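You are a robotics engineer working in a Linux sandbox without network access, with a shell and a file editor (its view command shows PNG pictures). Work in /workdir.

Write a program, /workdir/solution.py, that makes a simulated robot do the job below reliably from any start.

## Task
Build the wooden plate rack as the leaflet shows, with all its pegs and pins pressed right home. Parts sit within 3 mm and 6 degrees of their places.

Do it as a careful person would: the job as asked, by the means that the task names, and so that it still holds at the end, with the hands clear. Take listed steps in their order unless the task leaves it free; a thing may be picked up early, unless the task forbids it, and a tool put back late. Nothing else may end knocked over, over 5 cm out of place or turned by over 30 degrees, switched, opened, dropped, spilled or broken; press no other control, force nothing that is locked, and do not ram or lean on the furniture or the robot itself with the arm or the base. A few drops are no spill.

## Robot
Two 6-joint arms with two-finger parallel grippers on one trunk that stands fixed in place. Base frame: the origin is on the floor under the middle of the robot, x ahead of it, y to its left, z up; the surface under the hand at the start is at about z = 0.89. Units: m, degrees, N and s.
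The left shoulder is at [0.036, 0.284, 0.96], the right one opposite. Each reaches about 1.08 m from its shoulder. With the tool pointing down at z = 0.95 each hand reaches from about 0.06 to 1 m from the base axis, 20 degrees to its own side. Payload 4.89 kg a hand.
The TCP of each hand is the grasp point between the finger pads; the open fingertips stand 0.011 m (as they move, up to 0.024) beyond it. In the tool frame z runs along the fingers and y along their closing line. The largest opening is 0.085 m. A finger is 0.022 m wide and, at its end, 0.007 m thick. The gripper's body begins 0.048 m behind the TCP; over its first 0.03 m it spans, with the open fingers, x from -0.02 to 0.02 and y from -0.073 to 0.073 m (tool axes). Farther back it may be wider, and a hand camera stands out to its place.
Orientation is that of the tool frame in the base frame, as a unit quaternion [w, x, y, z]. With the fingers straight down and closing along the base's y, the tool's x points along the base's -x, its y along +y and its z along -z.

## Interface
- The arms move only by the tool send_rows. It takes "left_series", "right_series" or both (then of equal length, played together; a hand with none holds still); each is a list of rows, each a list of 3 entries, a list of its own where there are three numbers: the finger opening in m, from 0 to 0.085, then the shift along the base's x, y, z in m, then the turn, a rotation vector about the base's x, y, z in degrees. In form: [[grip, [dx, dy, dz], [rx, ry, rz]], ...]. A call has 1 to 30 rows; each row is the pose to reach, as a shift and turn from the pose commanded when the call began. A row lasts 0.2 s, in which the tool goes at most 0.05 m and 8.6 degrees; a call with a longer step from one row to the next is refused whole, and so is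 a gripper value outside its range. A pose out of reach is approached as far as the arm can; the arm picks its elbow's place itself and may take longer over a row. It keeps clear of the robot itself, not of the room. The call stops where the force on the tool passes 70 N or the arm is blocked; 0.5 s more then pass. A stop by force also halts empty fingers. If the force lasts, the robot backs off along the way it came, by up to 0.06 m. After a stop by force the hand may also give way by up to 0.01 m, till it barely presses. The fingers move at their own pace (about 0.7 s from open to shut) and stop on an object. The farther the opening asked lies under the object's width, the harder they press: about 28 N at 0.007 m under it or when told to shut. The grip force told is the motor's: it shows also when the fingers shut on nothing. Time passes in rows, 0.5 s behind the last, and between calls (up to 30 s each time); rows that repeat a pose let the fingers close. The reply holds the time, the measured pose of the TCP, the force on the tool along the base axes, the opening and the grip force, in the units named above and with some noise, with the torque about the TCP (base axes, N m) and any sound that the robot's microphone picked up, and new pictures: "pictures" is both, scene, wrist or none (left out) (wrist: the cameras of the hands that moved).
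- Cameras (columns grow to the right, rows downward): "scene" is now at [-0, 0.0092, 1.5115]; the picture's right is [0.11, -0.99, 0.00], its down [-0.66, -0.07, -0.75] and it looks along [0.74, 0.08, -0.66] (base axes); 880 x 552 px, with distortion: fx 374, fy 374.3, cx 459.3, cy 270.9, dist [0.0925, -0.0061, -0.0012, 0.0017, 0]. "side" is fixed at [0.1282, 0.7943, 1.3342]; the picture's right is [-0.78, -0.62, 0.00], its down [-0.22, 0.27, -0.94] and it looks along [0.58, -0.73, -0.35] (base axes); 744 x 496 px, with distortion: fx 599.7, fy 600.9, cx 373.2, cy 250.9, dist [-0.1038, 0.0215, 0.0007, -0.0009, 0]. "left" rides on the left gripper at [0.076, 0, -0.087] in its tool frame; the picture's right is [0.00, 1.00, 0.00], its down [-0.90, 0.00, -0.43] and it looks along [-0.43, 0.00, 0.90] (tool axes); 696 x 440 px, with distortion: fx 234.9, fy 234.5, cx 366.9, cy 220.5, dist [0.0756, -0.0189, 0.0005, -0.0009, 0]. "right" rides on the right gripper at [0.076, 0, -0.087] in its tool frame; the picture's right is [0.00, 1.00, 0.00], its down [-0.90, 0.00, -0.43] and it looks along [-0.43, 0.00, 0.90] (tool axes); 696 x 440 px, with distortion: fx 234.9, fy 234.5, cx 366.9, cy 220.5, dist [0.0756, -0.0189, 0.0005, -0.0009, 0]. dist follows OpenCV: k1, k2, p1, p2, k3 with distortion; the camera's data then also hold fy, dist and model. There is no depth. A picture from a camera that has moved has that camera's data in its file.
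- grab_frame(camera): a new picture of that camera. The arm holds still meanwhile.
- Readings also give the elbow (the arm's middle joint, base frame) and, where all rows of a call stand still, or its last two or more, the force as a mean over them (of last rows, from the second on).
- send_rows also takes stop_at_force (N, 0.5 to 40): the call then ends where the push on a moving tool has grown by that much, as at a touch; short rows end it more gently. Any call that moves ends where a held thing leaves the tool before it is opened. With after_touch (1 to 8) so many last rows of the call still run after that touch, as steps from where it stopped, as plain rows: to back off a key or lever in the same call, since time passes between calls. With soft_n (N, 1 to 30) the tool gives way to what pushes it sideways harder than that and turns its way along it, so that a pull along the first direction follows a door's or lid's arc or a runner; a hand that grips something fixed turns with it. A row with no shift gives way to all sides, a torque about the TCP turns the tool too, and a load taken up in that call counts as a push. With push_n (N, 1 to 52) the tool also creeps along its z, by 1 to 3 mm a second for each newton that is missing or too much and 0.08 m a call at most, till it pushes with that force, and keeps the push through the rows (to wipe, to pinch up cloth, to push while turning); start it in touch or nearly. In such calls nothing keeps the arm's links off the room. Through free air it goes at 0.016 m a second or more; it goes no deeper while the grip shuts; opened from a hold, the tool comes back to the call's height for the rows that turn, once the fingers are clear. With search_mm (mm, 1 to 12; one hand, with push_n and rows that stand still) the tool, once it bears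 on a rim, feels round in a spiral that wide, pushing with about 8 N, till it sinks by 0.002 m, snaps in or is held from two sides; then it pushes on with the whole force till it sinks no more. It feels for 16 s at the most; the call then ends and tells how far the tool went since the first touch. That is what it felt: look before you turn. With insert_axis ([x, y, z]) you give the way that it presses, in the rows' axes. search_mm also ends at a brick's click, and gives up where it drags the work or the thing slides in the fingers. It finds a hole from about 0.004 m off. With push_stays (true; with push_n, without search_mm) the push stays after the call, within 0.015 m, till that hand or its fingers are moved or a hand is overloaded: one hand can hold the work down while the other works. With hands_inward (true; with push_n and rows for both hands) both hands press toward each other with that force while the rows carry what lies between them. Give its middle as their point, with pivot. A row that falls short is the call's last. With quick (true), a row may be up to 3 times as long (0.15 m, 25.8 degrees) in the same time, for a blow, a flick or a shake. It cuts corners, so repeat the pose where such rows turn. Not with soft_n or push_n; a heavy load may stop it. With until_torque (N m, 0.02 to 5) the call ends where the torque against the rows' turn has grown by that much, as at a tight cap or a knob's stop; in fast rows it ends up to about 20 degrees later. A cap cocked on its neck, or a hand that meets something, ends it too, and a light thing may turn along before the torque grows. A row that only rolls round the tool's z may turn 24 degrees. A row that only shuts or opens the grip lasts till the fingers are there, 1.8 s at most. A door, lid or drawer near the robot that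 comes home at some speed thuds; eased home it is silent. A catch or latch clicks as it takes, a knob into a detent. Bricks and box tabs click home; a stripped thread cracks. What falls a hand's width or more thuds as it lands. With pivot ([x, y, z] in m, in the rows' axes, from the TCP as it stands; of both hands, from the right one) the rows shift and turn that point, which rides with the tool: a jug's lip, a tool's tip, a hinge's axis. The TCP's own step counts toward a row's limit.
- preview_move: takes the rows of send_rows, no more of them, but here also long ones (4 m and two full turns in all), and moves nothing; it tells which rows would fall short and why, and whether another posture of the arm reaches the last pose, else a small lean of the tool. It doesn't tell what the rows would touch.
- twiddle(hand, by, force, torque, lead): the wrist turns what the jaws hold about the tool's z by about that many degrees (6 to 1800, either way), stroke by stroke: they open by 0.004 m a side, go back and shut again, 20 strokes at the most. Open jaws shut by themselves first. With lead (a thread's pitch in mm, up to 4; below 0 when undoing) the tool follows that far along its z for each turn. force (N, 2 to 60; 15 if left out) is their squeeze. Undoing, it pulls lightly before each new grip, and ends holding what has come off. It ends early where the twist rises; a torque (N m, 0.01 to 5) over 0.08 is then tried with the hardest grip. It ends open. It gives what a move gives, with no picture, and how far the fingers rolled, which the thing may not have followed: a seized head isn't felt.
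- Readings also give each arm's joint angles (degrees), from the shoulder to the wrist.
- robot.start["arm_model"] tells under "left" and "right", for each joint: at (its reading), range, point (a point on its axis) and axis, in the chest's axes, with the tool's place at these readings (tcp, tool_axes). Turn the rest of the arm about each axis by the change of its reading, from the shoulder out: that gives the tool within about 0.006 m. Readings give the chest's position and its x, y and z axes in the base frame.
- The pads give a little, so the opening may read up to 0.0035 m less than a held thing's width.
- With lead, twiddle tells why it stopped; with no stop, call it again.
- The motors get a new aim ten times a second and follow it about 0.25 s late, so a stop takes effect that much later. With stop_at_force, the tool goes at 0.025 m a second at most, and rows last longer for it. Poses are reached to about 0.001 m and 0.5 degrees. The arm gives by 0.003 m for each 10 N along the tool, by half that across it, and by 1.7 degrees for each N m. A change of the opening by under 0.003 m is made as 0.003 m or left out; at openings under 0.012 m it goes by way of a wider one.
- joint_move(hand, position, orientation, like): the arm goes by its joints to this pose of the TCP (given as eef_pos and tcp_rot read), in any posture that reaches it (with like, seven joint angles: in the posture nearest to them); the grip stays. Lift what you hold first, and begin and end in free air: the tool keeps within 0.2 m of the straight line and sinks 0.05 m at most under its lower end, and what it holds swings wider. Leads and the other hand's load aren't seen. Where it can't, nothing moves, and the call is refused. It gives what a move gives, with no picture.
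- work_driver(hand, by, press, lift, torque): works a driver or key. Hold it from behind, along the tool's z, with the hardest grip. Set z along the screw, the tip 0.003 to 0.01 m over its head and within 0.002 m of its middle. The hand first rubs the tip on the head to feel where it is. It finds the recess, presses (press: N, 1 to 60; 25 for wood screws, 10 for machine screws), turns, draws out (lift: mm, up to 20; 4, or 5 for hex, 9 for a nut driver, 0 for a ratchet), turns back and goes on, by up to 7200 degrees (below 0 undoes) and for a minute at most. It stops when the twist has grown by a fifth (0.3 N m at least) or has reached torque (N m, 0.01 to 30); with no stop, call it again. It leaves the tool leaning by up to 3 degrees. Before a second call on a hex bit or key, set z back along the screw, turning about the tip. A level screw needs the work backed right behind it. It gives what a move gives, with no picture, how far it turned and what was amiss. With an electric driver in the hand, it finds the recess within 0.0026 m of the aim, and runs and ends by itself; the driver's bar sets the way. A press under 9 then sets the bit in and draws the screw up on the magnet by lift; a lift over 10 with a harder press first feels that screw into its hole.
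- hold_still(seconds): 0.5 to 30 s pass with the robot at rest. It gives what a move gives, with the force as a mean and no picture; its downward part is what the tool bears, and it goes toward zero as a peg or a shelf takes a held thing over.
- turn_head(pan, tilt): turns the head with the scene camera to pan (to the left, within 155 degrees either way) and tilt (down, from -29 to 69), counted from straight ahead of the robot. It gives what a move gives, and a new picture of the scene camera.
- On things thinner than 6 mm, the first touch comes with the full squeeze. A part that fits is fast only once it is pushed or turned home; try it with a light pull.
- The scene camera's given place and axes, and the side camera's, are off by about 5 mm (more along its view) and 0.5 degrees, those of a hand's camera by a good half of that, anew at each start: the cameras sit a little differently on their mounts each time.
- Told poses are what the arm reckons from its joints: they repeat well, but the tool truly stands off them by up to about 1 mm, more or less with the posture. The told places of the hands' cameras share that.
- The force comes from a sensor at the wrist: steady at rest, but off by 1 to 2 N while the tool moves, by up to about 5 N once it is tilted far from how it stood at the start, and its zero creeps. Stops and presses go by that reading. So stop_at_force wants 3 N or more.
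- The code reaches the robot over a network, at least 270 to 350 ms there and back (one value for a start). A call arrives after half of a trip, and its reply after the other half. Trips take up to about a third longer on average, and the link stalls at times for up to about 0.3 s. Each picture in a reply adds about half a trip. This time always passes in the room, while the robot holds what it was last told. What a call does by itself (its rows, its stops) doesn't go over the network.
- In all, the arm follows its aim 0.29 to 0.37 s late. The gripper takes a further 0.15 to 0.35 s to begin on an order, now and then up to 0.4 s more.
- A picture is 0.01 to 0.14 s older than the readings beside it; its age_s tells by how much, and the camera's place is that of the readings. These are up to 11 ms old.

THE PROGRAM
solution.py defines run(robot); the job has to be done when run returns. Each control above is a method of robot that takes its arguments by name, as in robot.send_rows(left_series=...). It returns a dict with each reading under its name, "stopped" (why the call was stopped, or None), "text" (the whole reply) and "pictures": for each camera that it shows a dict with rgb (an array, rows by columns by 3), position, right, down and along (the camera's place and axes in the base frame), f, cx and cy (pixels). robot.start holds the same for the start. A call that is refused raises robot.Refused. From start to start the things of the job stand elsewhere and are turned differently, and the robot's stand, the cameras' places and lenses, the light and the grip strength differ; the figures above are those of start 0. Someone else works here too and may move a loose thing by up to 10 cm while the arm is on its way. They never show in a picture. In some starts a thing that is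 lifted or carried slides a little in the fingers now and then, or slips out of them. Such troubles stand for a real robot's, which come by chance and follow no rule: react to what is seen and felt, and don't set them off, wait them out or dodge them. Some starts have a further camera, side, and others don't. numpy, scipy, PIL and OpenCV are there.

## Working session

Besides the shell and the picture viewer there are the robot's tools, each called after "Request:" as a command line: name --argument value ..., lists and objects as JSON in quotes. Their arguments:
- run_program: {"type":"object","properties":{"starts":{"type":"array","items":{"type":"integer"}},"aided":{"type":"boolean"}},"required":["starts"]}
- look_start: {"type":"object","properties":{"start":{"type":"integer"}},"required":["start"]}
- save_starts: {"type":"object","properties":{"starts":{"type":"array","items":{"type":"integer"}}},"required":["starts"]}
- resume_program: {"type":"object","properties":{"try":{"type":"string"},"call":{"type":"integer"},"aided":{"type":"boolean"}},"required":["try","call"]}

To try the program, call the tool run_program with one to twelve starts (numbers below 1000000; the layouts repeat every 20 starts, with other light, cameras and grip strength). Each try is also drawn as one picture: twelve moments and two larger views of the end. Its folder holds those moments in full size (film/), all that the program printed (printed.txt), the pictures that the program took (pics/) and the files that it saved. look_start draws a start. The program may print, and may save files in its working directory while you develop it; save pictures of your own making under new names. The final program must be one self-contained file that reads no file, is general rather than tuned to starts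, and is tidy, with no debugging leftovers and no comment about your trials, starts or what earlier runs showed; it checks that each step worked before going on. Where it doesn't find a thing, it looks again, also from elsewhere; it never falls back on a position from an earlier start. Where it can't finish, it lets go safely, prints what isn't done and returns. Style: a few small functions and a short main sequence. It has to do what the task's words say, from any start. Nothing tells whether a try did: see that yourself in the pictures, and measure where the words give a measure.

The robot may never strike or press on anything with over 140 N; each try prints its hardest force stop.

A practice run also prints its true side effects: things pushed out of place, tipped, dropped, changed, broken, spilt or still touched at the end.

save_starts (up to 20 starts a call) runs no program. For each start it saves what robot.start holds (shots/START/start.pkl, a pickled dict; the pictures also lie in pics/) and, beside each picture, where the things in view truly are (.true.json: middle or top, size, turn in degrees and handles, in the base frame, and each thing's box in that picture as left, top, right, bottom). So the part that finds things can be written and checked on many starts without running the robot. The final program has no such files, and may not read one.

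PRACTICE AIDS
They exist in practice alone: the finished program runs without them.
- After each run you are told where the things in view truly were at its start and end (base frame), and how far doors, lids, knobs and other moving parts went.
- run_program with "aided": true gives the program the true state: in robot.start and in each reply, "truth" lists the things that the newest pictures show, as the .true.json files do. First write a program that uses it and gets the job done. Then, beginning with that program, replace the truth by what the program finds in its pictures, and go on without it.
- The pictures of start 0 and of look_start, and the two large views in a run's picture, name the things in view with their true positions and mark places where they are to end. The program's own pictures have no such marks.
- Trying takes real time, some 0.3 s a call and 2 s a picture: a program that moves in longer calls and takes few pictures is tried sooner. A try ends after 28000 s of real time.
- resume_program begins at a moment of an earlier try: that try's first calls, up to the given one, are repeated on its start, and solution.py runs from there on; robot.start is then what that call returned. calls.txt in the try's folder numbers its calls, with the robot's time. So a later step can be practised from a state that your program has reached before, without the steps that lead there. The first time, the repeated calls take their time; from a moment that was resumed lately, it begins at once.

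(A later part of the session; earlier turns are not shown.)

```bash
cd /workdir && cat src/b_hand.py
```

```text
# ---------------------------------------------------------------- moving

# Styles of grip, each with its cost: the part can be fitted at once, must be passed on, or must be laid elsewhere.
AT_TOP, ACROSS_FOOT, ACROSS = 0.0, 0.5, 1.2


def pointing_down(yaw, tilt=(0, 0, 0)):
    """Tool axes with the fingers down and the camera on the near side at yaw 0, then tilted in the base frame."""
    return (Rotation.from_rotvec(tilt) * Rotation.from_euler("ZY", [yaw, np.pi])).as_matrix()


def bearing(axes):
    """The yaw and tilt that give these tool axes."""
    tilt = unit(np.cross(axes[:, 2], UP)) * np.arccos(np.clip(-axes[2, 2], -1, 1))
    level = Rotation.from_rotvec(-tilt).as_matrix() @ axes
    return {"yaw": np.arctan2(-level[0, 1], level[1, 1]), "tilt": tilt}


def facing(yaw, near=0.0):
    """Of a yaw and its opposite, the one closer to near."""
    return yaw + np.pi * round((near - yaw) / np.pi)


def fingertip(opening):
    """How far the fingertips stand beyond the TCP."""
    return 0.0232 - 0.0122 * (opening / 0.085) ** 2.4


def gripper_hulls(opening):
    """Convex pieces that cover the gripper, in tool axes."""
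    pad, tip = opening / 2 - 0.0005, fingertip(opening) + 0.002
    finger = [(0.012, pad, tip), (0.012, pad + 0.009, tip), (0.012, pad, tip - 0.04), (0.014, pad + 0.016, tip - 0.03)]
    links = [(0.018, pad + 0.002, tip - 0.045), (0.014, pad + 0.03, tip - 0.045), (0.021, 0.006, -0.075), (0.021, 0.075, -0.075)]
    palm = [(x, y, z) for y in (-0.035, 0.035) for x, z in ((-0.02, -0.06), (0.021, -0.06), (0.038, -0.078), (0, -0.08))]
    sides = [[(a * x, b * y, z) for x, y, z in piece for a in (-1, 1)] for piece in (finger, links) for b in (-1, 1)]
    return np.array(sides + [palm])


def clearance(place, axes, opening, obstacles):
    """The least gap between the gripper, on its way along its z to this pose, and rows of a place and a radius."""
    x, y, z = ((obstacles[:, :3] - place) @ axes).T
    pad, tip = opening / 2, fingertip(opening)
    boxes = [(0, 0.014, pad + 0.011, tip), (0, 0.022, pad + 0.033, tip - 0.035), (0, 0.023, 0.073, -0.04),
             (0, 0.043, 0.043, -0.075), (0.07, 0.03, 0.02, -0.08)]  # middle in x, half sizes in x and y, front
    return min((np.max([abs(x - middle) - wide, abs(y) - long, z - front], axis=0) - obstacles[:, 3]).min()
               for middle, wide, long, front in boxes)


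def grips(kind, middle, axes):
    """Ways to grip a loose part, as (place, tool axes, style)."""
    heights = np.arange(0.01, kind.height - (0.025 if kind is HOOP else 0.006), 0.007)
    for way, roll in product((1, -1), np.arange(0, 2 * np.pi, np.pi if kind is HOOP else np.pi / 12)):
        x, y, z = (axes @ np.diag([1, way, way]) @ spin(roll)).T
        right_way = way > 0 or kind is LONG_PEG or kind is SHORT_PEG
        if right_way:
            yield middle + (kind.height / 2 - kind.bite) * z, np.column_stack([y, x, -z]), AT_TOP
        for along, leg in product(way * (heights - kind.height / 2), {-kind.leg, kind.leg}):
            place = middle + along * z + leg * y + (0.002 - fingertip(kind.width)) * x
            leaves_top_free = right_way and along < kind.height / 2 - kind.bite - 0.038
            yield place, np.column_stack([-z, y, x]), ACROSS_FOOT if leaves_top_free else ACROSS


class Hand:
    def __init__(self, robot, side):
        self.robot, self.side, self.grip = robot, side, 0.085
        self.mount, self.slack = np.zeros(6), np.zeros(3)
        self.shoulder = np.add(robot.start["arm_model"][side]["point"][0], robot.start["chest position"])
        self.note(robot.start)

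    def note(self, reply):
        self.stopped, self.opening = reply["stopped"], reply[self.side + "_gripper_width"]
        self.at, self.force = reply[self.side + "_eef_pos"] + self.slack, reply[self.side + "_ft_force"]
        self.axes = Rotation.from_quat(np.roll(reply[self.side + "_tcp_rot"], -1)).as_matrix()
        self.yaw = bearing(self.axes)["yaw"]
        self.time, TAG[1:] = reply['time_s'], [l for l in reply['text'].split('\n') if l.startswith('hardest')]  #DEV
        if (self.stopped and 'as was asked' not in self.stopped and 'it sank' not in self.stopped) or 'heard' in reply['text'] or 'out of reach' in reply['text'] or 'leant' in reply['text']: log('   note', self.side, (self.stopped or '')[:160] * ('as was asked' not in (self.stopped or '')), [l for l in reply['text'].split('\n') if l.startswith(('heard', 'the ')) or 'out of reach' in l], mm(self.at), self.opening, reply['time_s'])  #DEV

    def look(self):
        """A view from the hand's camera. The camera is rigid on the gripper, so its place also fixes the tool's."""
        reply = self.robot.grab_frame(camera=self.side)
        picture = reply["pictures"][self.side]
        error = (picture["position"] - self.axes @ CAMERA_PLACE - self.at) * [1, 1, 0]
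        self.at, self.slack = self.at + error, self.slack + error
        view = View(picture, self.mount, gripper_hulls(self.opening) @ self.axes.T + self.at)
        record(self, view, reply)  #DEV
        return view

    def holds(self, kind):
        return self.grip == 0 and abs(self.opening - kind.width) < 0.004

    def room(self, place, fingers=-UP):
        """How much farther out than this place the hand could go, with its fingers pointing that way."""
        wrist = place - WRIST * fingers - self.shoulder
        out, down = unit(np.array([fingers @ unit(wrist * [1, 1, 0]), -fingers[2]]))
        stretch = np.sqrt(0.817 ** 2 - (wrist[2] - 0.1 * out) ** 2) + 0.1 * down
        return np.hypot(stretch, 0.138) - np.linalg.norm(wrist[:2])

    def within_reach(self, place, fingers):
        spare = self.room(place, fingers) - 0.012 - 0.02 * np.linalg.norm(fingers[:2])
        return place + min(0, spare) * unit((place - WRIST * fingers - self.shoulder) * [1, 1, 0])

    def reaches(self, place, axes):
        turn = Rotation.from_matrix(axes @ self.axes.T).as_rotvec(degrees=True)
        row = [self.grip, (place - self.at).tolist(), turn.tolist()]
        return "fall short" not in self.robot.preview_move(**{self.side + "_series": [row]})["text"]

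    def send(self, rows, **options):
        """Plays rows of (shift, turn) from the present pose, in as many calls as they need."""
        for i in range(0, len(rows), 30):
            shift, turn = rows[i - 1] if i else (0, np.eye(3))
            series = [[self.grip, (s - shift).tolist(), Rotation.from_matrix(t @ turn.T).as_rotvec(degrees=True).tolist()]
                      for s, t in rows[i:i + 30]]
            self.note(self.robot.send_rows(**{self.side + "_series": series}, **options))
            if self.stopped:
                return

    def move(self, *places, yaw=None, tilt=(0, 0, 0), grip=None, step=0.04, rest=1, **options):
        """Goes through the places in straight lines; with a yaw, it turns on the longest level leg."""
        self.grip = self.grip if grip is None else grip
        start = self.at
        path = np.array([start, *(places or [start])], float) - start
        legs = np.diff(path, axis=0)
        level = np.argmax(np.linalg.norm(legs[:, :2], axis=1) + 0.001 * path[1:, 2])
        turn, lean = 0, np.zeros(3)
        if yaw is not None:
            turn = yaw - self.yaw
            lean = Rotation.from_matrix(spin(-turn) @ pointing_down(yaw, tilt) @ self.axes.T).as_rotvec()
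        rows = []
        for i, leg in enumerate(legs):
            n = np.ceil(max(0.1, np.linalg.norm(leg) / step, (i == level) * (abs(turn) + np.linalg.norm(lean)) / 0.14))
            for share in np.arange(1, n + 1) / n:
                done = np.clip(i + share - level, 0, 1)
                rows.append((path[i] + share * leg, spin(done * turn) @ Rotation.from_rotvec(done * lean).as_matrix()))
        self.send(rows + rows[-1:] * rest, **options)
        if self.stopped and "left the tool" in self.stopped:
            self.move(*places[-2:], yaw=yaw, tilt=tilt, step=step, rest=rest, **options)
        elif not options and (self.stopped or np.linalg.norm(self.at - start - path[-1]) > 0.02):
            raise Trouble(f"the {self.side} arm did not get to its place ({self.stopped or 'out of reach'})")

    def travel(self, place, yaw, height=1.07, tilt=(0, 0, 0), grip=None):
        """Up to the height, across, and down to the place or as near as it reaches."""
        height, fingers = max(height, place[2]), pointing_down(yaw, tilt)[:, 2]
        corners = np.array([[*self.at[:2], max(height, self.at[2])], [*place[:2], height], place])
        self.move(*map(self.within_reach, corners, (self.axes[:, 2], fingers, fingers)), yaw=yaw, tilt=tilt, grip=grip)

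    def feel(self, place, force, step=0.003):
        """Goes slowly toward the place; tells whether it met that force on the way."""
        self.move(place, step=step, stop_at_force=force)
        return bool(self.stopped)

    def approach(self, place, axes, grip=None):
        """Feels its way down to just behind the place, then along the fingers; gives the distance that is left."""
        behind = place - 0.05 * axes[:, 2]
        self.travel([*behind[:2], max(behind[2], 1.09)], grip=grip, **bearing(axes))
        if not self.feel(behind, 6, 0.005):
            self.feel(place, 5)
        return np.linalg.norm(place - self.at)

    def take_up(self, kind, place, axes, style):
        """Grips a loose part and lifts it clear; gives the place where the fingers shut, or None."""
        width, extra = (kind.width, 0) if style == AT_TOP else (kind.width / 2 + kind.radius, 0.01)
        left = self.approach(place + extra * axes[:, 2], axes, kind.width + 0.016)
        if left < extra + 0.007:
            self.move(self.at - 0.0015 * bool(self.stopped) * axes[:, 2])
            self.move(grip=0.0)
        log('  took', mm(left), self.opening, self.force)  #DEV
        low, gripped = self.at, kind._replace(width=width)
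        if self.holds(gripped):
            snagged = self.feel(low - 0.02 * axes[:, 2], 7) or self.feel([*self.at[:2], 1.1], 7, 0.005)
            if self.holds(gripped) and not snagged:
                return low
            log('  snagged', self.stopped, self.opening, mm(self.at - low))  #DEV
            self.feel(low, 4)
        self.release()
        self.feel(self.at - 0.04 * axes[:, 2], 7)
        return None

    def release(self):
        """Takes back the give of the arm after a push, and opens the fingers a little."""
        self.move(self.at + self.force[2] / 2100 * UP)
        self.move(grip=min(0.085, self.opening + 0.016))
```

```bash
cd /workdir && cat src/c_job.py; cat src/x_drop.py; cat build.sh
```

```text
# ---------------------------------------------------------------- the job

class Job:
    def __init__(self, robot):
        self.robot = robot
        self.hands = {side: Hand(robot, side) for side in PARK}
        self.todo, self.fitted = leaflet(), []
        self.board, self.trays = None, {}
        self.before = None   # the head's picture from before the present part was taken
        self.tip = None      # the lower end of the held part, in tool axes
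        self.missed = False  # whether that end has missed its hole

    def park(self, but=None):
        for hand in self.hands.values():
            if hand is not but and np.linalg.norm(hand.at - PARK[hand.side]) > 0.02:
                hand.travel(PARK[hand.side], yaw=0)

    def overview(self, pan=0, tilt=47):
        self.park()
        return self.robot.turn_head(pan=pan, tilt=tilt)["pictures"]["scene"]

    def survey(self):
        """Finds the board and the trays roughly with the head's camera."""
        for pan, tilt in ((0, 47), (-12, 55), (12, 40)):
            scene = [View(self.overview(pan, tilt))]
            self.board, score = search(scene, board_shape(self.todo, self.fitted), (0.6, 0.03, 0), 0.3, np.pi, 0.008, 20)
            scores = [score]
            for side, y in (("left", 0.38), ("right", -0.3)):
                self.trays[side], score = search(scene, tray_shape(side, self.todo), (0.6, y, 0), 0.25, 0.6, 0.007)
                scores.append(score)
            log('survey', np.round(scores, 2))  #DEV
            if min(scores) > 0.18:
                return
        raise Trouble("the board or a tray is not to be seen")

    def calibrate(self, hand):
        """Finds how the hand's camera sits on its mount from four views of the board's holes."""
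        TAG[0] = 'calib'  #DEV
        self.park(but=hand)
        for _ in range(3):
            views = []
            for yaw, z in ((-1.3, 1.08), (0, 1.055), (1.3, 1.08), (0, 1.11)):
                hand.travel([*self.board[:2], z], yaw, height=1.055)
                views.append(hand.look())
            self.board, _ = search(views[-1:], board_shape(self.todo), self.board, 0.11, np.pi)
            hand.mount, board, error = fit_mount(views, self.board)
            if error < 0.6:
                self.board = board
                return
            self.survey()
        raise Trouble("the board's holes are not to be seen")

    def share_hoops(self):
        """Gives the right hand the hoop row that it reaches more easily."""
        self.todo = leaflet(sorted(HOOP_ROWS, key=lambda u: self.hands["right"].room(placed(self.board, [u, 0, 1.1]))))

    def track_board(self, hand):
        """Finds the board anew; tells whether it is where it was thought to be."""
        view, before = [hand.look()], self.board
        rough, _ = search(view, board_shape(self.todo, self.fitted), before, 0.11, 0.5)
        self.board, score = refine(view, board_shape(self.todo), rough, 0.002, 0.01, 0.0007)
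        log('  board', mm(self.board[:2] - before[:2]), np.degrees(self.board[2] - before[2]).round(2), '%.2f %.2f' % (_, score), 'MOVED' if apart(self.board, before) > 0.005 else '')  #DEV
        if score < 0.15:
            self.survey()
        return score >= 0.15 and apart(self.board, before) < 0.005

    def shortfall(self, board):
        """By how much the worst seat would lie beyond its hand's easy reach with the board at this pose."""
        return max(0.012 - self.hands[p.side].room(placed(board, [*p.seat, CLEAR + p.kind.height - p.kind.bite]))
                   for p in self.todo)

    def tray_gap(self, board):
        rim, gaps = placed(board, rectangle(0.36, 0.16, 0)[:, :3]), []
        for side, tray in self.trays.items():
            on_tray = ((rim - [*tray[:2], 0]) @ spin(tray[2]))[:, :2]
            gaps.append((abs(on_tray - TRAY[side][:2]) - np.array(TRAY[side][2:]) / 2).max(axis=1).min())
        return min(gaps)

    def board_shift(self):
        """The shortest slide that brings all seats well within reach and keeps the board off the trays."""
        gap = min(0.03, self.tray_gap(self.board)) - 0.002
        shifts = [np.array([x, y, 0]) for x in np.arange(0, -0.25, -0.005) for y in np.arange(-0.15, 0.15, 0.005)]
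        for shift in sorted(shifts, key=np.linalg.norm):
            if self.shortfall(self.board + shift) < -0.005 and all(
                    self.tray_gap(self.board + share * shift) > gap for share in (0.25, 0.5, 0.75, 1)):
                return shift
        raise Trouble("there is no room for the board within reach")

    def draw_board(self):
        """Slides the board nearer with a free hand: by the wall beside its recess, or by the pot once that is in."""
        TAG[0] = 'drag'  #DEV
        handle, span = [RECESS[0], 0.0702, BOARD_TOP - 0.011 + fingertip(0.025)], 0.032
        if any(part.kind is POT for part in self.fitted):
            handle, span = [*RECESS, BOARD_TOP - DEPTH + POT.height - POT.bite], 0.085
        free = [hand for hand in self.hands.values() if not hand.holds(self.todo[0].kind)]
        hand = max(free, key=lambda hand: hand.room(placed(self.board, handle)))
        self.park(but=hand)
        hand.travel(placed(self.board, [*handle[:2], 1.07]), yaw=facing(self.board[2]), grip=span)
        if not self.track_board(hand):
            return
        shift, place = self.board_shift(), placed(self.board, handle)
        if hand.room(place) < 0:
            raise Trouble("the board is out of reach")
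        hand.move(place + 0.04 * UP, yaw=facing(self.board[2]), step=0.02)
        if not hand.feel(place, 6):
            hand.move(grip=0.0)
            log('drag', hand.side, mm(shift), 'w', hand.opening)  #DEV
            if hand.opening > 0.012:
                hand.feel(place + shift, 30, 0.005)
                self.board = self.board + (hand.at - place) * [1, 1, 0]
            hand.move(grip=span)
        hand.travel([*self.board[:2], 1.1], yaw=0)
        self.track_board(hand)

    def fetch_board(self):
        """Draws the board nearer until all seats are within reach; tells whether there was any need."""
        for count in range(5):
            if self.shortfall(self.board) < 0.004:
                return count > 0
            self.draw_board()
        raise Trouble("the board stays out of reach")

    def find(self, hand, part):
        """Looks down on the part's tray; gives the pose at which the part stands there, or None."""
        kind, shape = part.kind, tray_shape(part.tray, self.todo)
        standing, pose = shifted(kind.shape, 0, 0, TRAY_FLOOR), on(self.trays[part.tray], part.spot)
        for _ in range(5):
            hand.travel([*pose[:2], 1.08], yaw=grip_yaw(kind, pose), grip=0.06)
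            TAG[0] = 'pick ' + kind.name  #DEV
            view, before = [hand.look()], pose
            rough, _ = search(view, shape, self.trays[part.tray], 0.11, 0.5)
            self.trays[part.tray], score = refine(view, shape, rough, 0.002, 0.01, 0.0007)
            pose = on(self.trays[part.tray], part.spot)
            if kind is POT:
                pose, seen = search(view, standing, (*before[:2], pose[2]), 0.12, 0)
            else:
                _, seen = refine(view, standing, pose, 0.002, 0, 0.001)
            log(kind.name, 'tray', mm(pose[:2] - before[:2]), np.degrees(pose[2] - before[2]).round(1), '%.2f' % score, 'part', [0, 0], '%.2f' % seen, 'slack', mm(hand.slack))  #DEV
            if score < 0.2:
                self.survey()
                pose = on(self.trays[part.tray], part.spot)
            elif seen < 0.2:
                return None
            elif apart(pose, before) < 0.01:
                return pose
        return None

    def pick(self, hand, part):
        """Grips the part at its top and lifts it off its tray; tells whether it is held."""
        kind, pose = part.kind, self.find(hand, part)
        if pose is None:
            return False
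        foot = np.array([*pose[:2], TRAY_FLOOR])
        hand.move(foot + (kind.height + 0.03) * UP, yaw=grip_yaw(kind, pose), grip=min(0.085, kind.width + 0.03))
        TAG[0] = 'hover ' + kind.name  #DEV
        near, seen = refine([hand.look()], shifted(kind.shape, 0, 0, TRAY_FLOOR), pose, 0.003, 0, 0.001)
        log('  hover', mm(near - pose)[:2], '%.2f' % seen, kind.name)  #DEV
        if seen < 0.15:
            return False
        if not hand.feel(foot + (kind.height - kind.bite) * UP, 6, 0.005):
            hand.move(grip=0.0)
        if not hand.holds(kind):
            hand.release()
            return False
        self.tip, self.missed = (foot - hand.at) @ hand.axes * [1, 0, 1], False
        hand.move(hand.at + 0.025 * UP, step=0.007, rest=0)
        return hand.holds(kind)

    def others(self):
        """Kind and foot of all parts but the present one, with the turn of what they stand in."""
        return ([(p.kind, on(self.board, p.seat), BOARD_TOP - DEPTH) for p in self.fitted]
                + [(p.kind, on(self.trays[p.tray], p.spot), TRAY_FLOOR) for p in self.todo[1:]])

    def obstacles(self, near):
        things = [(shifted(kind.shape, 0, 0, z), pose) for kind, pose, z in self.others()]
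        things += [(slab(0.36, 0.16, BOARD_TOP), self.board), (slab(0.3, 0.3, TABLE), near * [1, 1, 0])]
        for side, pose in self.trays.items():
            things += [(tray_shape(side, []), pose), (slab(0.125, 0.19, BLOCK_TOP), pose)]
        return np.vstack([np.c_[placed(pose, shape[:, :3]), shape[:, 6]] for shape, pose in things])

    def in_area(self, place):
        """The nearest place where a hand keeps off the leaflet and the window, and its shoulder off the table."""
        x = np.clip(place[0], 0.3, self.trays["right"][0] + 0.19)
        wide = 0.22 + 0.67 * x
        return np.array([x, np.clip(place[1], max(-wide, self.trays["right"][1] - 0.2), wide), place[2]])

    def look_round(self, place):
        """Views of a place from three sides, by the hand that reaches it more easily."""
        hand, views = max(self.hands.values(), key=lambda hand: hand.room(place)), []
        self.park(but=hand)
        TAG[0] = 'round'  #DEV
        for yaw in (-1.4, 1.4, 0):
            hand.travel(self.in_area(placed([*place[:2], yaw], [-0.05, 0, 1.07])), yaw, grip=0.085)
            views.append(hand.look())
        return views

    def seek(self, part):
        """The middle and axes of a part that fell or leans: where the table has changed, or else near its spot."""
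        changes = View(self.overview())
        seen, _ = refine([changes], board_shape(self.todo, self.fitted), self.board, 0.02, 0.03, 0.004)
        changes.eye[:2] += (self.board - seen)[:2]
        changes.keep_changes(self.before)
        shape, busy = whole_shape(part.kind), busy_places(changes)
        taken = np.vstack([[*pose[:2], z + kind.height / 2] for kind, pose, z in self.others()]
                          + [placed(self.board, slab(0.336, 0.136, BOARD_TOP - 0.012)[:, :3])]
                          + [placed(pose, slab(0.1, 0.166, BLOCK_TOP - 0.012)[:, :3]) for pose in self.trays.values()])
        spot = placed(self.trays[part.tray], [*part.spot, TRAY_FLOOR + part.kind.height / 2])
        fallen, _, _ = locate([changes], changes, shape, busy, taken)
        for middle, guesses, witness, least in ((fallen, busy, changes, 0.06), (spot, places_near(spot), None, 0.2)):
            for _ in range(2):
                middle, axes, score = locate(self.look_round(middle), witness, shape, guesses, taken)
                log('  seek', witness is not None, mm(middle), axes[:, 2].round(2), '%.2f' % score)  #DEV
                guesses = places_near(middle)
            if score > least:
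                return middle, axes
        raise Trouble(f"a {part.kind.name} is not to be found")

    def choose_grip(self, part, middle, axes):
        """The clearest, most upright grip within reach; best is one after which the part's own hand gets it."""
        options, obstacles = [], self.obstacles(middle)
        for (place, tool, style), hand in product(grips(part.kind, middle, axes), self.hands.values()):
            above, wrist = np.array([*place[:2], 1.1]), place - WRIST * tool[:, 2]
            if tool[2, 2] < -0.45 and hand.room(above, tool[:, 2]) > 0.01 and np.allclose(self.in_area(wrist), wrist):
                gap = min(0.002, clearance(place, tool, part.kind.width + 0.016, obstacles))
                other_hand_gets_it = (hand.side == part.side) != (style == AT_TOP)
                cost = style + np.arccos(-tool[2, 2]) - 250 * gap + 0.3 * other_hand_gets_it + 0.1 * tool[0, 0]
                options.append((cost + RANDOM.uniform(0, 0.1), hand, place, tool, style))
        self.park()
        for _, hand, place, tool, style in sorted(options, key=lambda option: option[0]):
            if abs(bearing(tool)["yaw"]) < 3 and hand.reaches(place, tool):
                log('  grip', hand.side, style, mm(place), 'yaw %.0f tilt %.0f' % (np.degrees(bearing(tool)['yaw']), np.degrees(np.arccos(-tool[2, 2]))), 'gap', mm(clearance(place, tool, part.kind.width + 0.016, obstacles)), 'cost %.2f' % _)  #DEV
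                return hand, place, tool, style
        raise Trouble(f"a {part.kind.name} lies out of reach")

    def pass_on(self, giver, kind, inside):
        """The other hand takes the top of a part whose middle is at inside, in the giver's axes; gives it, or None."""
        taker, way = (self.hands["left"], 1) if giver.side == "right" else (self.hands["right"], -1)
        span = min(0.085, kind.width + 0.03)
        giver.travel(MEETING, yaw=way * np.pi / 2, tilt=[way * np.pi / 4, 0, 0])
        top = giver.at + giver.axes @ (inside - [kind.height / 2 - kind.bite, 0, 0])
        if taker.approach(top, pointing_down(0, [-way * np.pi / 4, 0, 0]), span) < 0.004:
            taker.move(grip=0.0)
        log('  pass', mm(inside), taker.opening, taker.force, giver.opening)  #DEV
        holder, free = (taker, giver) if taker.holds(kind) else (giver, taker)
        free.move(grip=span)
        free.move(free.at - 0.1 * free.axes[:, 2], step=0.02)
        self.park(but=holder)
        return taker if taker.holds(kind) else None

    def set_down(self):
        """Lowers whatever a hand holds onto the free table in front of that hand's tray, and lets go."""
        for hand in self.hands.values():
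            if hand.grip == 0 and hand.opening > 0.004:
                place = placed(self.trays[hand.side], [-0.17, 0, TABLE])
                hand.travel(place + 0.16 * UP, yaw=np.pi / 2, height=HIGH)
                hand.feel(place, 4, 0.004)
                log('  set down', mm(hand.at))  #DEV
                hand.release()

    def retrieve(self, part):
        """Takes up a part that fell or leans; tells whether a hand then holds it by its top."""
        kind, (middle, axes) = part.kind, self.seek(part)
        hand, place, tool, style = self.choose_grip(part, middle, axes)
        low = hand.take_up(kind, place, tool, style)
        if low is not None and style == ACROSS_FOOT:
            hand = self.pass_on(hand, kind, (middle - low) @ tool)
        if low is None or hand is None or style == ACROSS:
            self.set_down()
            return False
        self.todo[0] = part._replace(side=hand.side)
        self.tip, self.missed = (kind.height - kind.bite) * UP, True
        return True

    def carry(self, hand, part):
        """Brings the part over a bare place near its seat; tells whether it is still held and the board is there."""
        place = placed(self.board, [*bare_place(part), CLEAR]) + self.tip[2] * UP
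        hand.travel(place, facing(grip_yaw(part.kind, self.board)), height=min(place[2] + 0.02, HIGH))
        TAG[0] = 'over ' + part.kind.name  #DEV
        return self.track_board(hand) and hand.holds(part.kind)

    def aim(self, hand, part, place, height):
        """Holds the part upright with its end at that height over a place on the board; tells whether it got there."""
        yaw = facing(grip_yaw(part.kind, self.board), hand.yaw)
        tilt = -np.arctan2(self.tip[0], self.tip[2]) * (abs(self.tip[0]) > 0.003) * pointing_down(yaw)[:, 1]
        goal = placed(self.board, [*place, BOARD_TOP + height]) - pointing_down(yaw, tilt) @ self.tip
        hand.move([*goal[:2], hand.at[2]], yaw=yaw, tilt=tilt, step=0.006)
        hand.move([*goal[:2], min(hand.at[2], goal[2] + 0.03)], rest=0)
        return not hand.feel(goal, 5, 0.005)

    def sight(self, hand, part):
        """Looks where the part's lower end and its hole are; gives how far that end was from where it was thought."""
        TAG[0] = 'gauge ' + part.kind.name  #DEV
        view = [hand.look()]
        end = hand.at + hand.axes @ self.tip
        near, far = (refine(view, foot_shape(part.kind, end[2]), (*end[:2], hand.yaw), reach, 0, 0.0005)
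                     for reach in (0.002, (0.03 if self.missed else 0.007, 0.004)))
        pose, score = far if far[1] > near[1] + 0.06 else near
        change = np.clip((score - 0.05) / 0.15, 0, 1) * np.array([*(pose - end)[:2], 0])
        self.tip = self.tip + change @ hand.axes
        self.tip[1] = np.clip(self.tip[1], -part.kind.sway, part.kind.sway)
        board, seen = refine(view, holes_shape([part]), self.board, 0.002, 0, 0.0005)
        log('  tip', mm(self.tip), '%.2f %.2f' % (near[1], far[1]), 'far', mm((far[0] - near[0]) @ hand.axes)[:2], 'hole', mm((board - self.board) @ hand.axes)[:2], '%.2f' % seen)  #DEV
        if seen > 0.3:
            self.board = board
        return np.linalg.norm(change)

    def gauge(self, hand, part):
        """Finds how the part sits in the fingers, by sight and by touching the board with it; tells whether it could."""
        for _ in range(3):
            if not self.aim(hand, part, bare_place(part), 0.01):
                hand.move(hand.at + 0.005 * UP)
                break
            if self.sight(hand, part) < 0.003:
                break
        touched = hand.feel(hand.at - 0.03 * UP, 4, 0.002)
        error = BOARD_TOP - (hand.at + hand.axes @ self.tip)[2]
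        log('  touch', touched, mm(error), hand.force)  #DEV
        hand.move(hand.at + 0.01 * UP)
        if not touched or abs(error) > part.kind.bite + fingertip(part.kind.width):
            return False
        self.tip = self.tip + error * UP @ hand.axes
        self.sight(hand, part)
        return hand.holds(part.kind)

    def insert(self, hand, part):
        """Pushes the held part into its hole; tells whether it went in."""
        self.aim(hand, part, part.seat, 0.008)
        mouth = placed(self.board, [*part.seat, BOARD_TOP]) - hand.axes @ self.tip
        hand.move(mouth + 0.004 * UP)
        bears = hand.feel(mouth - (DEPTH + 0.004) * UP, 9 if part.kind.press else 6)
        log('  in', mm(mouth[2] - hand.at[2]), 'xy', mm(hand.at[:2] - mouth[:2]), hand.force, bears)  #DEV
        if (-0.004 if self.missed else 0.0007) < mouth[2] - hand.at[2] < 0.004:
            hand.move(rest=2, push_n=12 if part.kind.press else 8, search_mm=2, insert_axis=[0, 0, -1])
            log('  SEARCH', mm(mouth[2] - hand.at[2]), 'xy', mm(hand.at[:2] - mouth[:2]), hand.force)  #DEV
        if 0.004 < mouth[2] - hand.at[2] < DEPTH - 0.002:
            hand.feel([*hand.at[:2], mouth[2] - DEPTH - 0.006], 15)
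        log('  pushed', mm(mouth[2] - hand.at[2]), hand.force)  #DEV
        self.missed = not bears or mouth[2] - hand.at[2] < (0.005 if part.kind is POT else 0.01)
        return not self.missed

    def press(self, hand, part):
        """Lets the part go and presses on its top until its height shows it home; tells whether it stands there."""
        kind, span = part.kind, 0.048 * (part.kind is POT)
        hand.release()
        home = placed(self.board, [*part.seat, BOARD_TOP - DEPTH + kind.height + fingertip(span)])
        hand.move([*hand.at[:2], home[2] + 0.022])
        hand.move(home + 0.02 * UP, yaw=hand.yaw, grip=span, rest=4)
        if not hand.feel(home - 0.008 * UP, 4, 0.004) or hand.at[2] > home[2] + DEPTH - 0.004:
            return False
        touch = hand.at[2] - home[2]  #DEV
        for force in (kind.press, kind.press + 12):
            if force:
                hand.move(rest=8, push_n=force)
            proud = hand.at[2] - home[2]
            log('  press', mm(touch), mm(proud), hand.force)  #DEV
            if proud < (0.002 if force else 0.003):
                hand.move(home + 0.03 * UP, step=0.01)
                return True
        raise Trouble(f"a {kind.name} stands {proud * 1000:.0f} mm proud")

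    def take(self):
        """Gets the next part into a hand, from its tray or from where it fell; tells whether it is held."""
        part = self.todo[0]
        hand = self.hands[part.side]
        self.park(but=hand)
        return hand.holds(part.kind) or any(self.pick(hand, part) for _ in range(2)) or self.retrieve(part)

    def fit_next(self):
        """Brings the next part to its seat; a step that fails starts over from how things then are."""
        self.fetch_board()
        self.before = self.overview()
        for _ in range(7):
            if self.take():
                if self.fetch_board():
                    self.before = self.overview()
                part = self.todo[0]
                if all(step(self.hands[part.side], part) for step in (self.carry, self.gauge, self.insert, self.press)):
                    return self.fitted.append(self.todo.pop(0))
                log('  RETRY')  #DEV
        raise Trouble(f"a {self.todo[0].kind.name} does not get into its hole")


def run(robot):
    job = Job(robot)
    try:
        job.survey()
        job.calibrate(job.hands["right"])
        job.calibrate(job.hands["left"])
        job.share_hoops()
        while job.todo:
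            job.fit_next()
        print("The rack is built.")
    except (Trouble, robot.Refused) as trouble:
        print(f"Stopped, as {trouble}. Not fitted: {', '.join(part.kind.name for part in job.todo)}.")
        with suppress(Trouble, robot.Refused):
            job.set_down()
    with suppress(Trouble, robot.Refused):
        job.park()
    log('END', TAG[1:])  #DEV


class Dropper:
    def __init__(self, robot): self.r, self.at, self.start = robot, None, robot.start
    def __getattr__(self, k): return getattr(self.r, k)
    def send_rows(self, **kw):
        for k in ('left_series', 'right_series'):
            if self.at is not None and k in kw and len(kw[k]) > 8:
                for row in kw[k][int(self.at * len(kw[k])):]: row[0] = self.wide
                self.at = None
        return self.r.send_rows(**kw)
    def turn_head(self, **kw):
        r = self.r.turn_head(**kw); self.truth = r.get('truth'); return r


class DropJob(Job):
    drop = False
    def carry(self, hand, part):
        if self.drop:
            self.drop = False
            self.robot.at = self.rng.uniform(0.2, 0.7); self.robot.wide = min(0.085, part.kind.width + 0.03)
            log('DROP', len(self.fitted), part.kind.name, '%.2f' % self.robot.at, hand.time)
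            self.was = self.robot.truth
        return Job.carry(self, hand, part)
    def look_round(self, place):
        if self.robot.truth and getattr(self, 'was', None):
            new = [t for t in self.robot.truth if self.todo[0].kind.name in t['name']]
            new = max(new, key=lambda t: min([np.linalg.norm(np.subtract(t['centre'], o['centre'])) for o in self.was if o['name'] == t['name']] + [1]), default=None)
            if new: log('  TRUE', mm(new['centre']), new['tilt'])
            self.robot.truth = None
        return Job.look_round(self, place)


def run(robot):
    robot = Dropper(robot)
    job = DropJob(robot)
    rng = job.rng = np.random.default_rng(int(abs(robot.start['left_eef_pos'][0]) * 1e4))
    job.survey(); job.calibrate(job.hands["right"]); job.calibrate(job.hands["left"]); job.share_hoops()
    plan = set(rng.choice(6, 2, replace=False)) | set(6 + rng.choice(4, 2, replace=False)) | {10 + rng.integers(2), 12, 13 + rng.integers(2)}
    for i in range(15):
        job.drop = i in plan
        try:
            job.fit_next()
            if i in plan: log('RECOVERED', i)
        except Trouble as t:
            log('TROUBLE', i, t); job.set_down(); job.todo.pop(0)
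    log('END', TAG[1:]); job.park()
#!/bin/bash
cd /workdir; cat src/0_dev.py src/a_vision.py src/b_hand.py src/c_job.py > solution.py; python3 -c "import solution"
```

```bash
cd /workdir && ls runs | tail -8; cat runs/024_start6/log.txt | cut -c1-230 | sed -n 60,220p
```

```text
022_start8
023_start15
024_start1
024_start11
024_start15
024_start17
024_start2
024_start6
  press 0.2 -0.4 [-0.1, -0.2, 30.7]
long peg tray [-0.1, 0.3] 0.0 0.54 part [0, 0] 0.49 slack [-0.3, 0.9, 0.0]
  hover [-0.2, -0.1] 0.46 long peg
DROP 4 long peg 0.63 464.3
   note left  ['heard: thud'] [475.7, 66.8, 1133.6] 0.0423 468.5
  board [-0.5, -0.1] 0.09 0.46 0.54 
  RETRY
long peg tray [-0.2, -0.1] 0.0 0.48 part [0, 0] 0.01 slack [-0.1, 0.6, 0.0]
long peg tray [-0.0, 0.1] -0.1 0.49 part [0, 0] 0.01 slack [-0.1, 1.1, 0.0]
  TRUE [469.0, 108.0, 921.0] 90
  seek True [469.1, 109.9, 921.7] [ 0.41  0.91 -0.  ] 0.27
  seek True [469.3, 110.4, 921.4] [0.41 0.91 0.  ] 0.26
  grip right 0.5 [489.3, 156.7, 942.6] yaw -114 tilt 2 gap 1.3 cost 0.26
  took 5.8 0.012 [0.8, -0.9, 0.3]
  pass [-50.7, 0.2, 18.1] 0.012 [-0.3, 1.7, 1.5] 0.0117
   note left stopped in row 10 (left hand): the held thing left the tool; the commanded pose is now the measured one ['heard: thud'] [475.4, 66.2, 1133.6] 0.0 586.9
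  board [0.4, 0.1] -0.05 0.39 0.45 
  RETRY
long peg tray [-0.4, 0.0] 0.1 0.49 part [0, 0] 0.02 slack [-0.4, 0.7, 0.0]
long peg tray [0.3, -0.1] 0.0 0.49 part [0, 0] 0.01 slack [-0.2, 0.6, 0.0]
  TRUE [474.0, 63.0, 973.0] 1
  seek True [474.1, 64.4, 972.7] [-0.01 -0.01  1.  ] 0.09
  seek True [474.0, 64.8, 971.4] [ 0.01  0.01 -1.  ] 0.09
  grip left 0.0 [473.7, 64.4, 1014.9] yaw 15 tilt 1 gap 12.0 cost -0.55
  took 0.3 0.012 [0.4, -0.3, 0.1]
  board [-0.0, 0.1] 0.05 0.38 0.43 
  tip [-0.7, -0.4, 101.0] 0.18 0.18 far [0.0, 0.0] hole [-0.4, 0.6] 0.64
  touch True 0.8 [0.1, 0.7, 0.7]
  tip [-0.8, -0.4, 100.2] 0.19 0.19 far [0.0, 0.0] hole [0.1, -0.1] 0.66
  in 2.1 xy [0.3, -0.3] [-0.3, -0.5, 0.1] True
   note left stopped in row 3 (left hand): it sank and bears again, or is held from two sides; the commanded pose is now the measured one ['the left tool went since the first touch: [0.0, -0.0001, -0.0052]', 'heard: snap'] [478.5,
  SEARCH 15.0 xy [0.8, -0.4] [0.1, -0.9, 0.8]
  pushed 15.0 [0.1, -0.9, 0.8]
  press 1.2 -0.7 [-0.9, -0.2, 32.7]
RECOVERED 4
long peg tray [-0.2, -0.0] 0.0 0.53 part [0, 0] 0.47 slack [-0.5, 0.6, 0.0]
  hover [-0.3, 0.1] 0.44 long peg
  board [-0.3, -0.8] -0.09 0.37 0.42 
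  tip [0.2, 0.4, 101.3] 0.19 0.19 far [0.0, 0.0] hole [-0.3, 0.1] 0.74
  touch True 0.2 [0.2, 0.1, 1.2]
  tip [-0.0, 0.4, 101.1] 0.18 0.18 far [0.0, 0.0] hole [-0.1, 0.1] 0.73
  in 1.4 xy [0.3, -0.2] [-0.6, -0.7, 1.0] True
  SEARCH 11.6 xy [1.6, -0.9] [0.1, -0.5, 2.1]
   note left  ['heard: snap'] [466.7, 134.2, 1000.0] 0.012 767.0
  pushed 16.1 [-1.7, 0.9, 15.5]
  press 0.1 -0.4 [-0.3, -0.7, 30.7]
short peg tray [7.2, 0.7] 0.2 0.34 part [0, 0] 0.43 slack [0.4, -0.5, 0.0]
  hover [0.3, -0.6] 0.49 short peg
DROP 6 short peg 0.23 800.9
  board [0.0, -2.7] 0.11 0.33 0.41 
  RETRY
short peg tray [-0.1, 0.1] 0.1 0.32 part [0, 0] 0.13 slack [0.7, -0.1, 0.0]
short peg tray [0.2, 0.0] 0.0 0.33 part [0, 0] 0.12 slack [0.4, -0.1, 0.0]
  TRUE [554.0, -180.0, 929.0] 12
  seek True [553.6, -177.1, 937.1] [-0.16  0.2   0.97] 0.07
  seek True [553.6, -177.1, 936.9] [-0.16  0.19  0.97] 0.07
  grip right 0.0 [550.3, -173.1, 957.3] yaw -48 tilt 14 gap 20.0 cost -0.30
  took 0.9 0.012 [1.0, -1.0, 0.5]
  board [-0.2, 0.3] -0.09 0.27 0.31 
  tip [2.9, -0.3, 56.0] 0.38 0.40 far [0.4, -0.0] hole [-0.2, -0.3] 0.67
  touch True -8.3 [1.6, -0.5, 0.6]
  tip [0.0, -0.2, 64.3] 0.47 0.48 far [-0.3, 0.0] hole [0.1, -0.1] 0.67
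  in 7.4 xy [0.3, -0.1] [1.5, -0.3, -1.9] True
  pushed 9.9 [0.2, -1.5, -0.8]
  RETRY
  board [-0.6, -0.2] 0.0 0.29 0.34 
  tip [-0.2, -0.3, 64.3] 0.44 0.44 far [0.0, 0.0] hole [-0.4, -0.1] 0.68
  touch True 0.2 [1.1, -0.3, 0.5]
  tip [-0.1, -0.3, 64.1] 0.44 0.44 far [0.0, 0.0] hole [-0.1, 0.1] 0.68
  in 9.4 xy [0.6, -0.2] [1.0, -0.6, 0.3] True
  pushed 9.8 [1.0, -0.3, -0.9]
  RETRY
  board [-15.3, 90.4] -18.05 0.05 0.03 MOVED
survey [0.09 0.45 0.39]
survey [0.09 0.43 0.38]
survey [0.08 0.47 0.38]
TROUBLE 6 the board or a tray is not to be seen
  set down [422.5, -250.3, 996.3]
  board [33.3, -75.3] -2.46 0.06 0.06 MOVED
survey [0.44 0.44 0.42]
short peg tray [6.6, 1.0] 0.4 0.37 part [0, 0] 0.43 slack [0.6, -0.8, 0.0]
  hover [0.0, -0.6] 0.50 short peg
DROP 6 short peg 0.44 1016.7
   note right  ['heard: thud'] [351.0, -250.6, 1088.5] 0.0423 1021.4
  board [6.1, 1.2] -0.17 0.33 0.37 MOVED
  RETRY
short peg tray [-0.2, -0.1] -0.1 0.35 part [0, 0] 0.18 slack [0.5, -0.7, 0.0]
short peg tray [0.2, 0.2] -0.1 0.35 part [0, 0] 0.18 slack [0.7, -0.5, 0.0]
  TRUE [482.0, -249.0, 925.0] 0
  seek True [482.4, -249.0, 923.9] [ 0.01 -0.    1.  ] 0.21
  seek True [482.5, -249.0, 924.3] [ 0.01 -0.    1.  ] 0.23
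  grip right 0.0 [482.7, -249.0, 945.3] yaw -0 tilt 0 gap 7.0 cost -0.59
  took 0.9 0.012 [1.0, -1.4, -0.2]
  board [-0.2, 0.0] 0.02 0.29 0.31 
  tip [-0.9, -0.5, 56.0] 0.39 0.39 far [0.0, 0.0] hole [-0.4, -0.0] 0.66
  touch True 0.3 [1.2, -1.3, 0.6]
  tip [-0.9, -0.3, 55.7] 0.40 0.40 far [0.0, 0.0] hole [-0.1, 0.1] 0.65
  in 12.4 xy [-0.1, 0.5] [1.5, -0.3, -2.5] True
   note right  ['heard: snap'] [336.7, -248.9, 954.4] 0.012 1129.2
  pushed 16.3 [-1.0, 1.3, 11.2]
  press -0.0 -0.9 [0.5, 0.0, 32.2]
RECOVERED 7
short peg tray [0.1, -0.5] 0.1 0.36 part [0, 0] 0.44 slack [0.4, -0.6, 0.0]
  hover [-0.1, -0.1] 0.52 short peg
  board [0.3, -1.3] 0.07 0.26 0.31 
  tip [-0.6, -0.5, 56.4] 0.43 0.43 far [0.0, 0.0] hole [-0.7, 0.3] 0.69
  touch True -0.0 [1.3, -0.7, 0.4]
  tip [-0.5, -0.5, 56.4] 0.43 0.43 far [0.0, 0.0] hole [-0.2, -0.1] 0.69
  in 1.3 xy [0.4, -0.1] [1.1, -0.9, 1.1] True
  SEARCH 11.7 xy [0.2, 0.2] [1.5, -0.5, 0.6]
   note right  ['heard: snap'] [427.2, -212.0, 955.1] 0.012 1193.5
  pushed 16.3 [1.1, -1.0, -0.1]
  press -0.2 -0.9 [-0.5, -1.1, 30.2]
short peg tray [0.7, -0.4] -0.1 0.43 part [0, 0] 0.40 slack [0.6, -0.7, 0.0]
  hover [-0.5, -0.1] 0.46 short peg
  board [-0.3, -0.1] -0.04 0.28 0.30 
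  tip [-0.7, -0.3, 55.8] 0.37 0.37 far [0.0, 0.0] hole [-0.6, -0.1] 0.70
  touch True 0.1 [0.8, -0.7, 0.6]
  tip [-0.4, -0.4, 55.7] 0.37 0.37 far [0.0, 0.0] hole [0.2, -0.3] 0.70
  in 1.7 xy [0.1, 0.8] [1.1, -1.2, -1.4] True
  SEARCH 11.9 xy [0.1, 0.0] [1.0, -1.0, 0.3]
   note right  ['heard: snap'] [337.4, -211.1, 954.4] 0.012 1259.0
  pushed 16.3 [1.1, -0.7, 0.7]
  press -0.3 -0.7 [-0.1, -0.8, 31.8]
hoop tray [11.0, 10.1] 0.1 0.58 part [0, 0] 0.38 slack [-0.0, 0.6, 0.0]
hoop tray [0.0, -0.2] -0.1 0.60 part [0, 0] 0.39 slack [0.1, 0.5, 0.0]
  hover [-0.2, 3.5] 0.38 hoop
  board [0.5, 1.7] 0.0 0.41 0.50 
  tip [-1.8, 1.2, 110.2] 0.28 0.28 far [0.0, 0.0] hole [-0.6, 0.1] 0.37
  touch True -0.1 [1.0, -0.4, 0.9]
  tip [-1.5, 1.1, 110.3] 0.30 0.30 far [0.0, 0.0] hole [0.5, 0.0] 0.40
  in 16.0 xy [0.4, -0.4] [0.8, -0.3, 0.3] True
  pushed 16.0 [0.8, -0.3, 0.3]
  press -0.4 -0.4 [0.2, 0.3, 2.0]
hoop tray [-0.2, -0.2] 0.1 0.48 part [0, 0] 0.34 slack [0.6, -1.0, 0.0]
  hover [0.1, 1.8] 0.32 hoop
DROP 10 hoop 0.68 1355.8
   note right  ['heard: thud, thud'] [380.7, -380.1, 1142.9] 0.0381 1360.4
  board [-1.6, -1.7] 0.01 0.38 0.43 
  RETRY
hoop tray [-0.2, 0.1] 0.0 0.41 part [0, 0] 0.05 slack [0.8, -0.9, 0.0]
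hoop tray [0.1, -0.0] -0.1 0.41 part [0, 0] 0.05 slack [1.0, -0.8, 0.0]
  TRUE [715.0, -289.0, 914.0] 86
  seek True [716.7, -289.4, 914.6] [-0.98  0.17  0.06] 0.31
  seek True [716.9, -289.3, 914.9] [-0.98  0.17  0.06] 0.29
  grip right 0.5 [771.9, -256.6, 939.6] yaw 170 tilt 9 gap 12.0 cost 0.56
  took 0.9 0.0081 [1.1, -1.2, 0.0]
  pass [-46.6, 45.1, 11.4] 0.0075 [0.8, 0.6, 0.7] 0.0075
  board [1.9, -0.7] 0.27 0.19 0.31 
drag right [-40.0, 80.0, 0.0] w 0.0168
  board [1.2, 0.3] 0.22 0.35 0.43 
  board [0.0, 2.0] 0.01 0.40 0.44 
  tip [-29.1, 4.2, 110.4] 0.13 0.27 far [-27.8, 1.4] hole [-0.0, 0.2] 0.43
  tip [-2.7, 3.9, 117.1] 0.04 0.27 far [29.2, -1.7] hole [-0.4, 0.1] 0.38
  tip [-30.8, 4.1, 117.0] 0.16 0.23 far [-28.6, 0.6] hole [0.0, -0.1] 0.48
  touch True 8.4 [0.2, 0.1, 0.6]
  tip [-28.3, 3.3, 108.5] 0.27 0.27 far [-0.0, 0.0] hole [0.3, 0.0] 0.37
   note left  ['left hand out of reach, approached as far as the arm can: row 2 (row 2: the arm would meet the other arm; short by 0.003 m and 2.0 degrees)'] [344.6, -311.6, 1033.7] 0.0072 1552.1
   note left  ['left hand out of reach, approached as far as the arm can: row 1 (row 1: the arm would meet the other arm; short by 0.012 m and 0.0 degrees)'] [344.6, -311.6, 1033.9] 0.0072 1553.3
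   note left  ['left hand out of reach, approached as far as the arm can: row 1 (row 1: the arm would meet the other arm; short by 0.004 m and 0.0 degrees)'] [344.6, -311.6, 1033.9] 0.0072 1554.5
   note left  ['left hand out of reach, approached as far as the arm can: row 1 (row 1: the arm would meet the other arm; short by 0.022 m and 0.0 degrees)'] [344.6, -311.6, 1033.9] 0.0072 1555.8
```

```bash
cd /workdir && tail -45 runs/024_start1/log.txt | cut -c1-330; cat runs/024_start1/printed.txt | tail -30
```

```text
  pushed 15.8 [-0.6, 1.6, 0.0]
  press -0.6 -0.6 [-1.0, 1.0, 1.2]
spoon pot tray [-0.8, 1.9] 0.0 0.37 part [0, 0] 0.55 slack [-1.2, -0.7, 0.0]
  hover [-1.1, -1.9] 0.47 spoon pot
DROP 12 spoon pot 0.29 1557.0
   note right  ['heard: thud'] [624.9, 25.7, 1106.6] 0.0853 1560.9
  board [-1.2, -0.0] 0.14 0.21 0.43 
  RETRY
spoon pot tray [-24.5, 40.0] 0.0 0.37 part [0, 0] 0.16 slack [-0.9, -0.1, 0.0]
spoon pot tray [-126.4, 0.7] -0.1 0.36 part [0, 0] 0.16 slack [-0.9, -0.5, 0.0]
  TRUE [628.0, -335.0, 926.0] 85
  seek True [626.9, -336.3, 925.4] [-0.27 -0.96  0.09] 0.29
  seek True [626.6, -336.3, 925.6] [-0.27 -0.96  0.08] 0.30
  grip right 0.5 [631.1, -319.1, 941.2] yaw -105 tilt 5 gap -0.2 cost 0.99
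  took 0.6 0.0541 [-0.6, 0.5, -0.3]
  pass [-16.4, -0.5, 6.7] 0.0541 [-1.6, -0.5, 1.6] 0.0541
  board [1.8, 1.0] -0.29 0.16 0.29 
  tip [-1.1, 0.6, 75.0] 0.20 0.20 far [0.0, 0.0] hole [0.6, 0.4] 0.53
  touch True -1.8 [-0.2, 0.6, -0.3]
  tip [-1.5, 0.6, 76.8] 0.20 0.20 far [0.0, 0.0] hole [-0.2, -0.0] 0.54
  in 16.1 xy [-0.1, 0.3] [-1.2, 0.5, 0.3] True
  pushed 16.1 [-1.2, 0.5, 0.3]
  press 1.1 1.1 [-0.7, 0.4, 0.5]
RECOVERED 12
green-tipped pin tray [0.4, 0.1] 0.1 0.52 part [0, 0] 0.29 slack [-0.3, -0.5, 0.0]
  hover [3.5, -3.3] 0.26 green-tipped pin
  board [-0.6, -1.3] -0.07 0.22 0.36 
  tip [-0.3, -0.4, 87.9] 0.35 0.35 far [0.0, 0.0] hole [-0.1, 0.2] 0.77
  touch True 0.1 [-1.0, 0.8, -0.3]
  tip [-0.2, -0.4, 87.8] 0.35 0.35 far [0.0, 0.0] hole [-0.1, 0.1] 0.77
  in 5.8 xy [1.2, -0.4] [-0.8, 0.1, 0.3] True
  pushed 6.8 [-0.3, 1.5, -0.3]
  RETRY
  board [-0.6, -0.3] 0.12 0.21 0.36 
  tip [-1.2, -0.7, 87.8] 0.36 0.36 far [0.0, 0.0] hole [-0.1, 0.1] 0.78
  touch True -0.1 [0.0, 0.4, -0.1]
  tip [-1.1, -0.7, 87.9] 0.36 0.36 far [0.0, 0.0] hole [0.1, 0.1] 0.78
  in 2.0 xy [0.3, 0.3] [-0.2, 0.1, -0.8] True
  SEARCH 10.8 xy [-1.3, 2.5] [0.0, -0.6, -0.9]
  pushed 11.0 [-1.0, -0.1, -0.1]
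  press 7.9 4.4 [-1.8, 0.9, 30.8]
  press 7.9 3.8 [-2.5, 1.5, 44.4]
TROUBLE 13 a green-tipped pin stands 4 mm proud
TROUBLE 14 the right arm did not get to its place (out of reach)
END []
```

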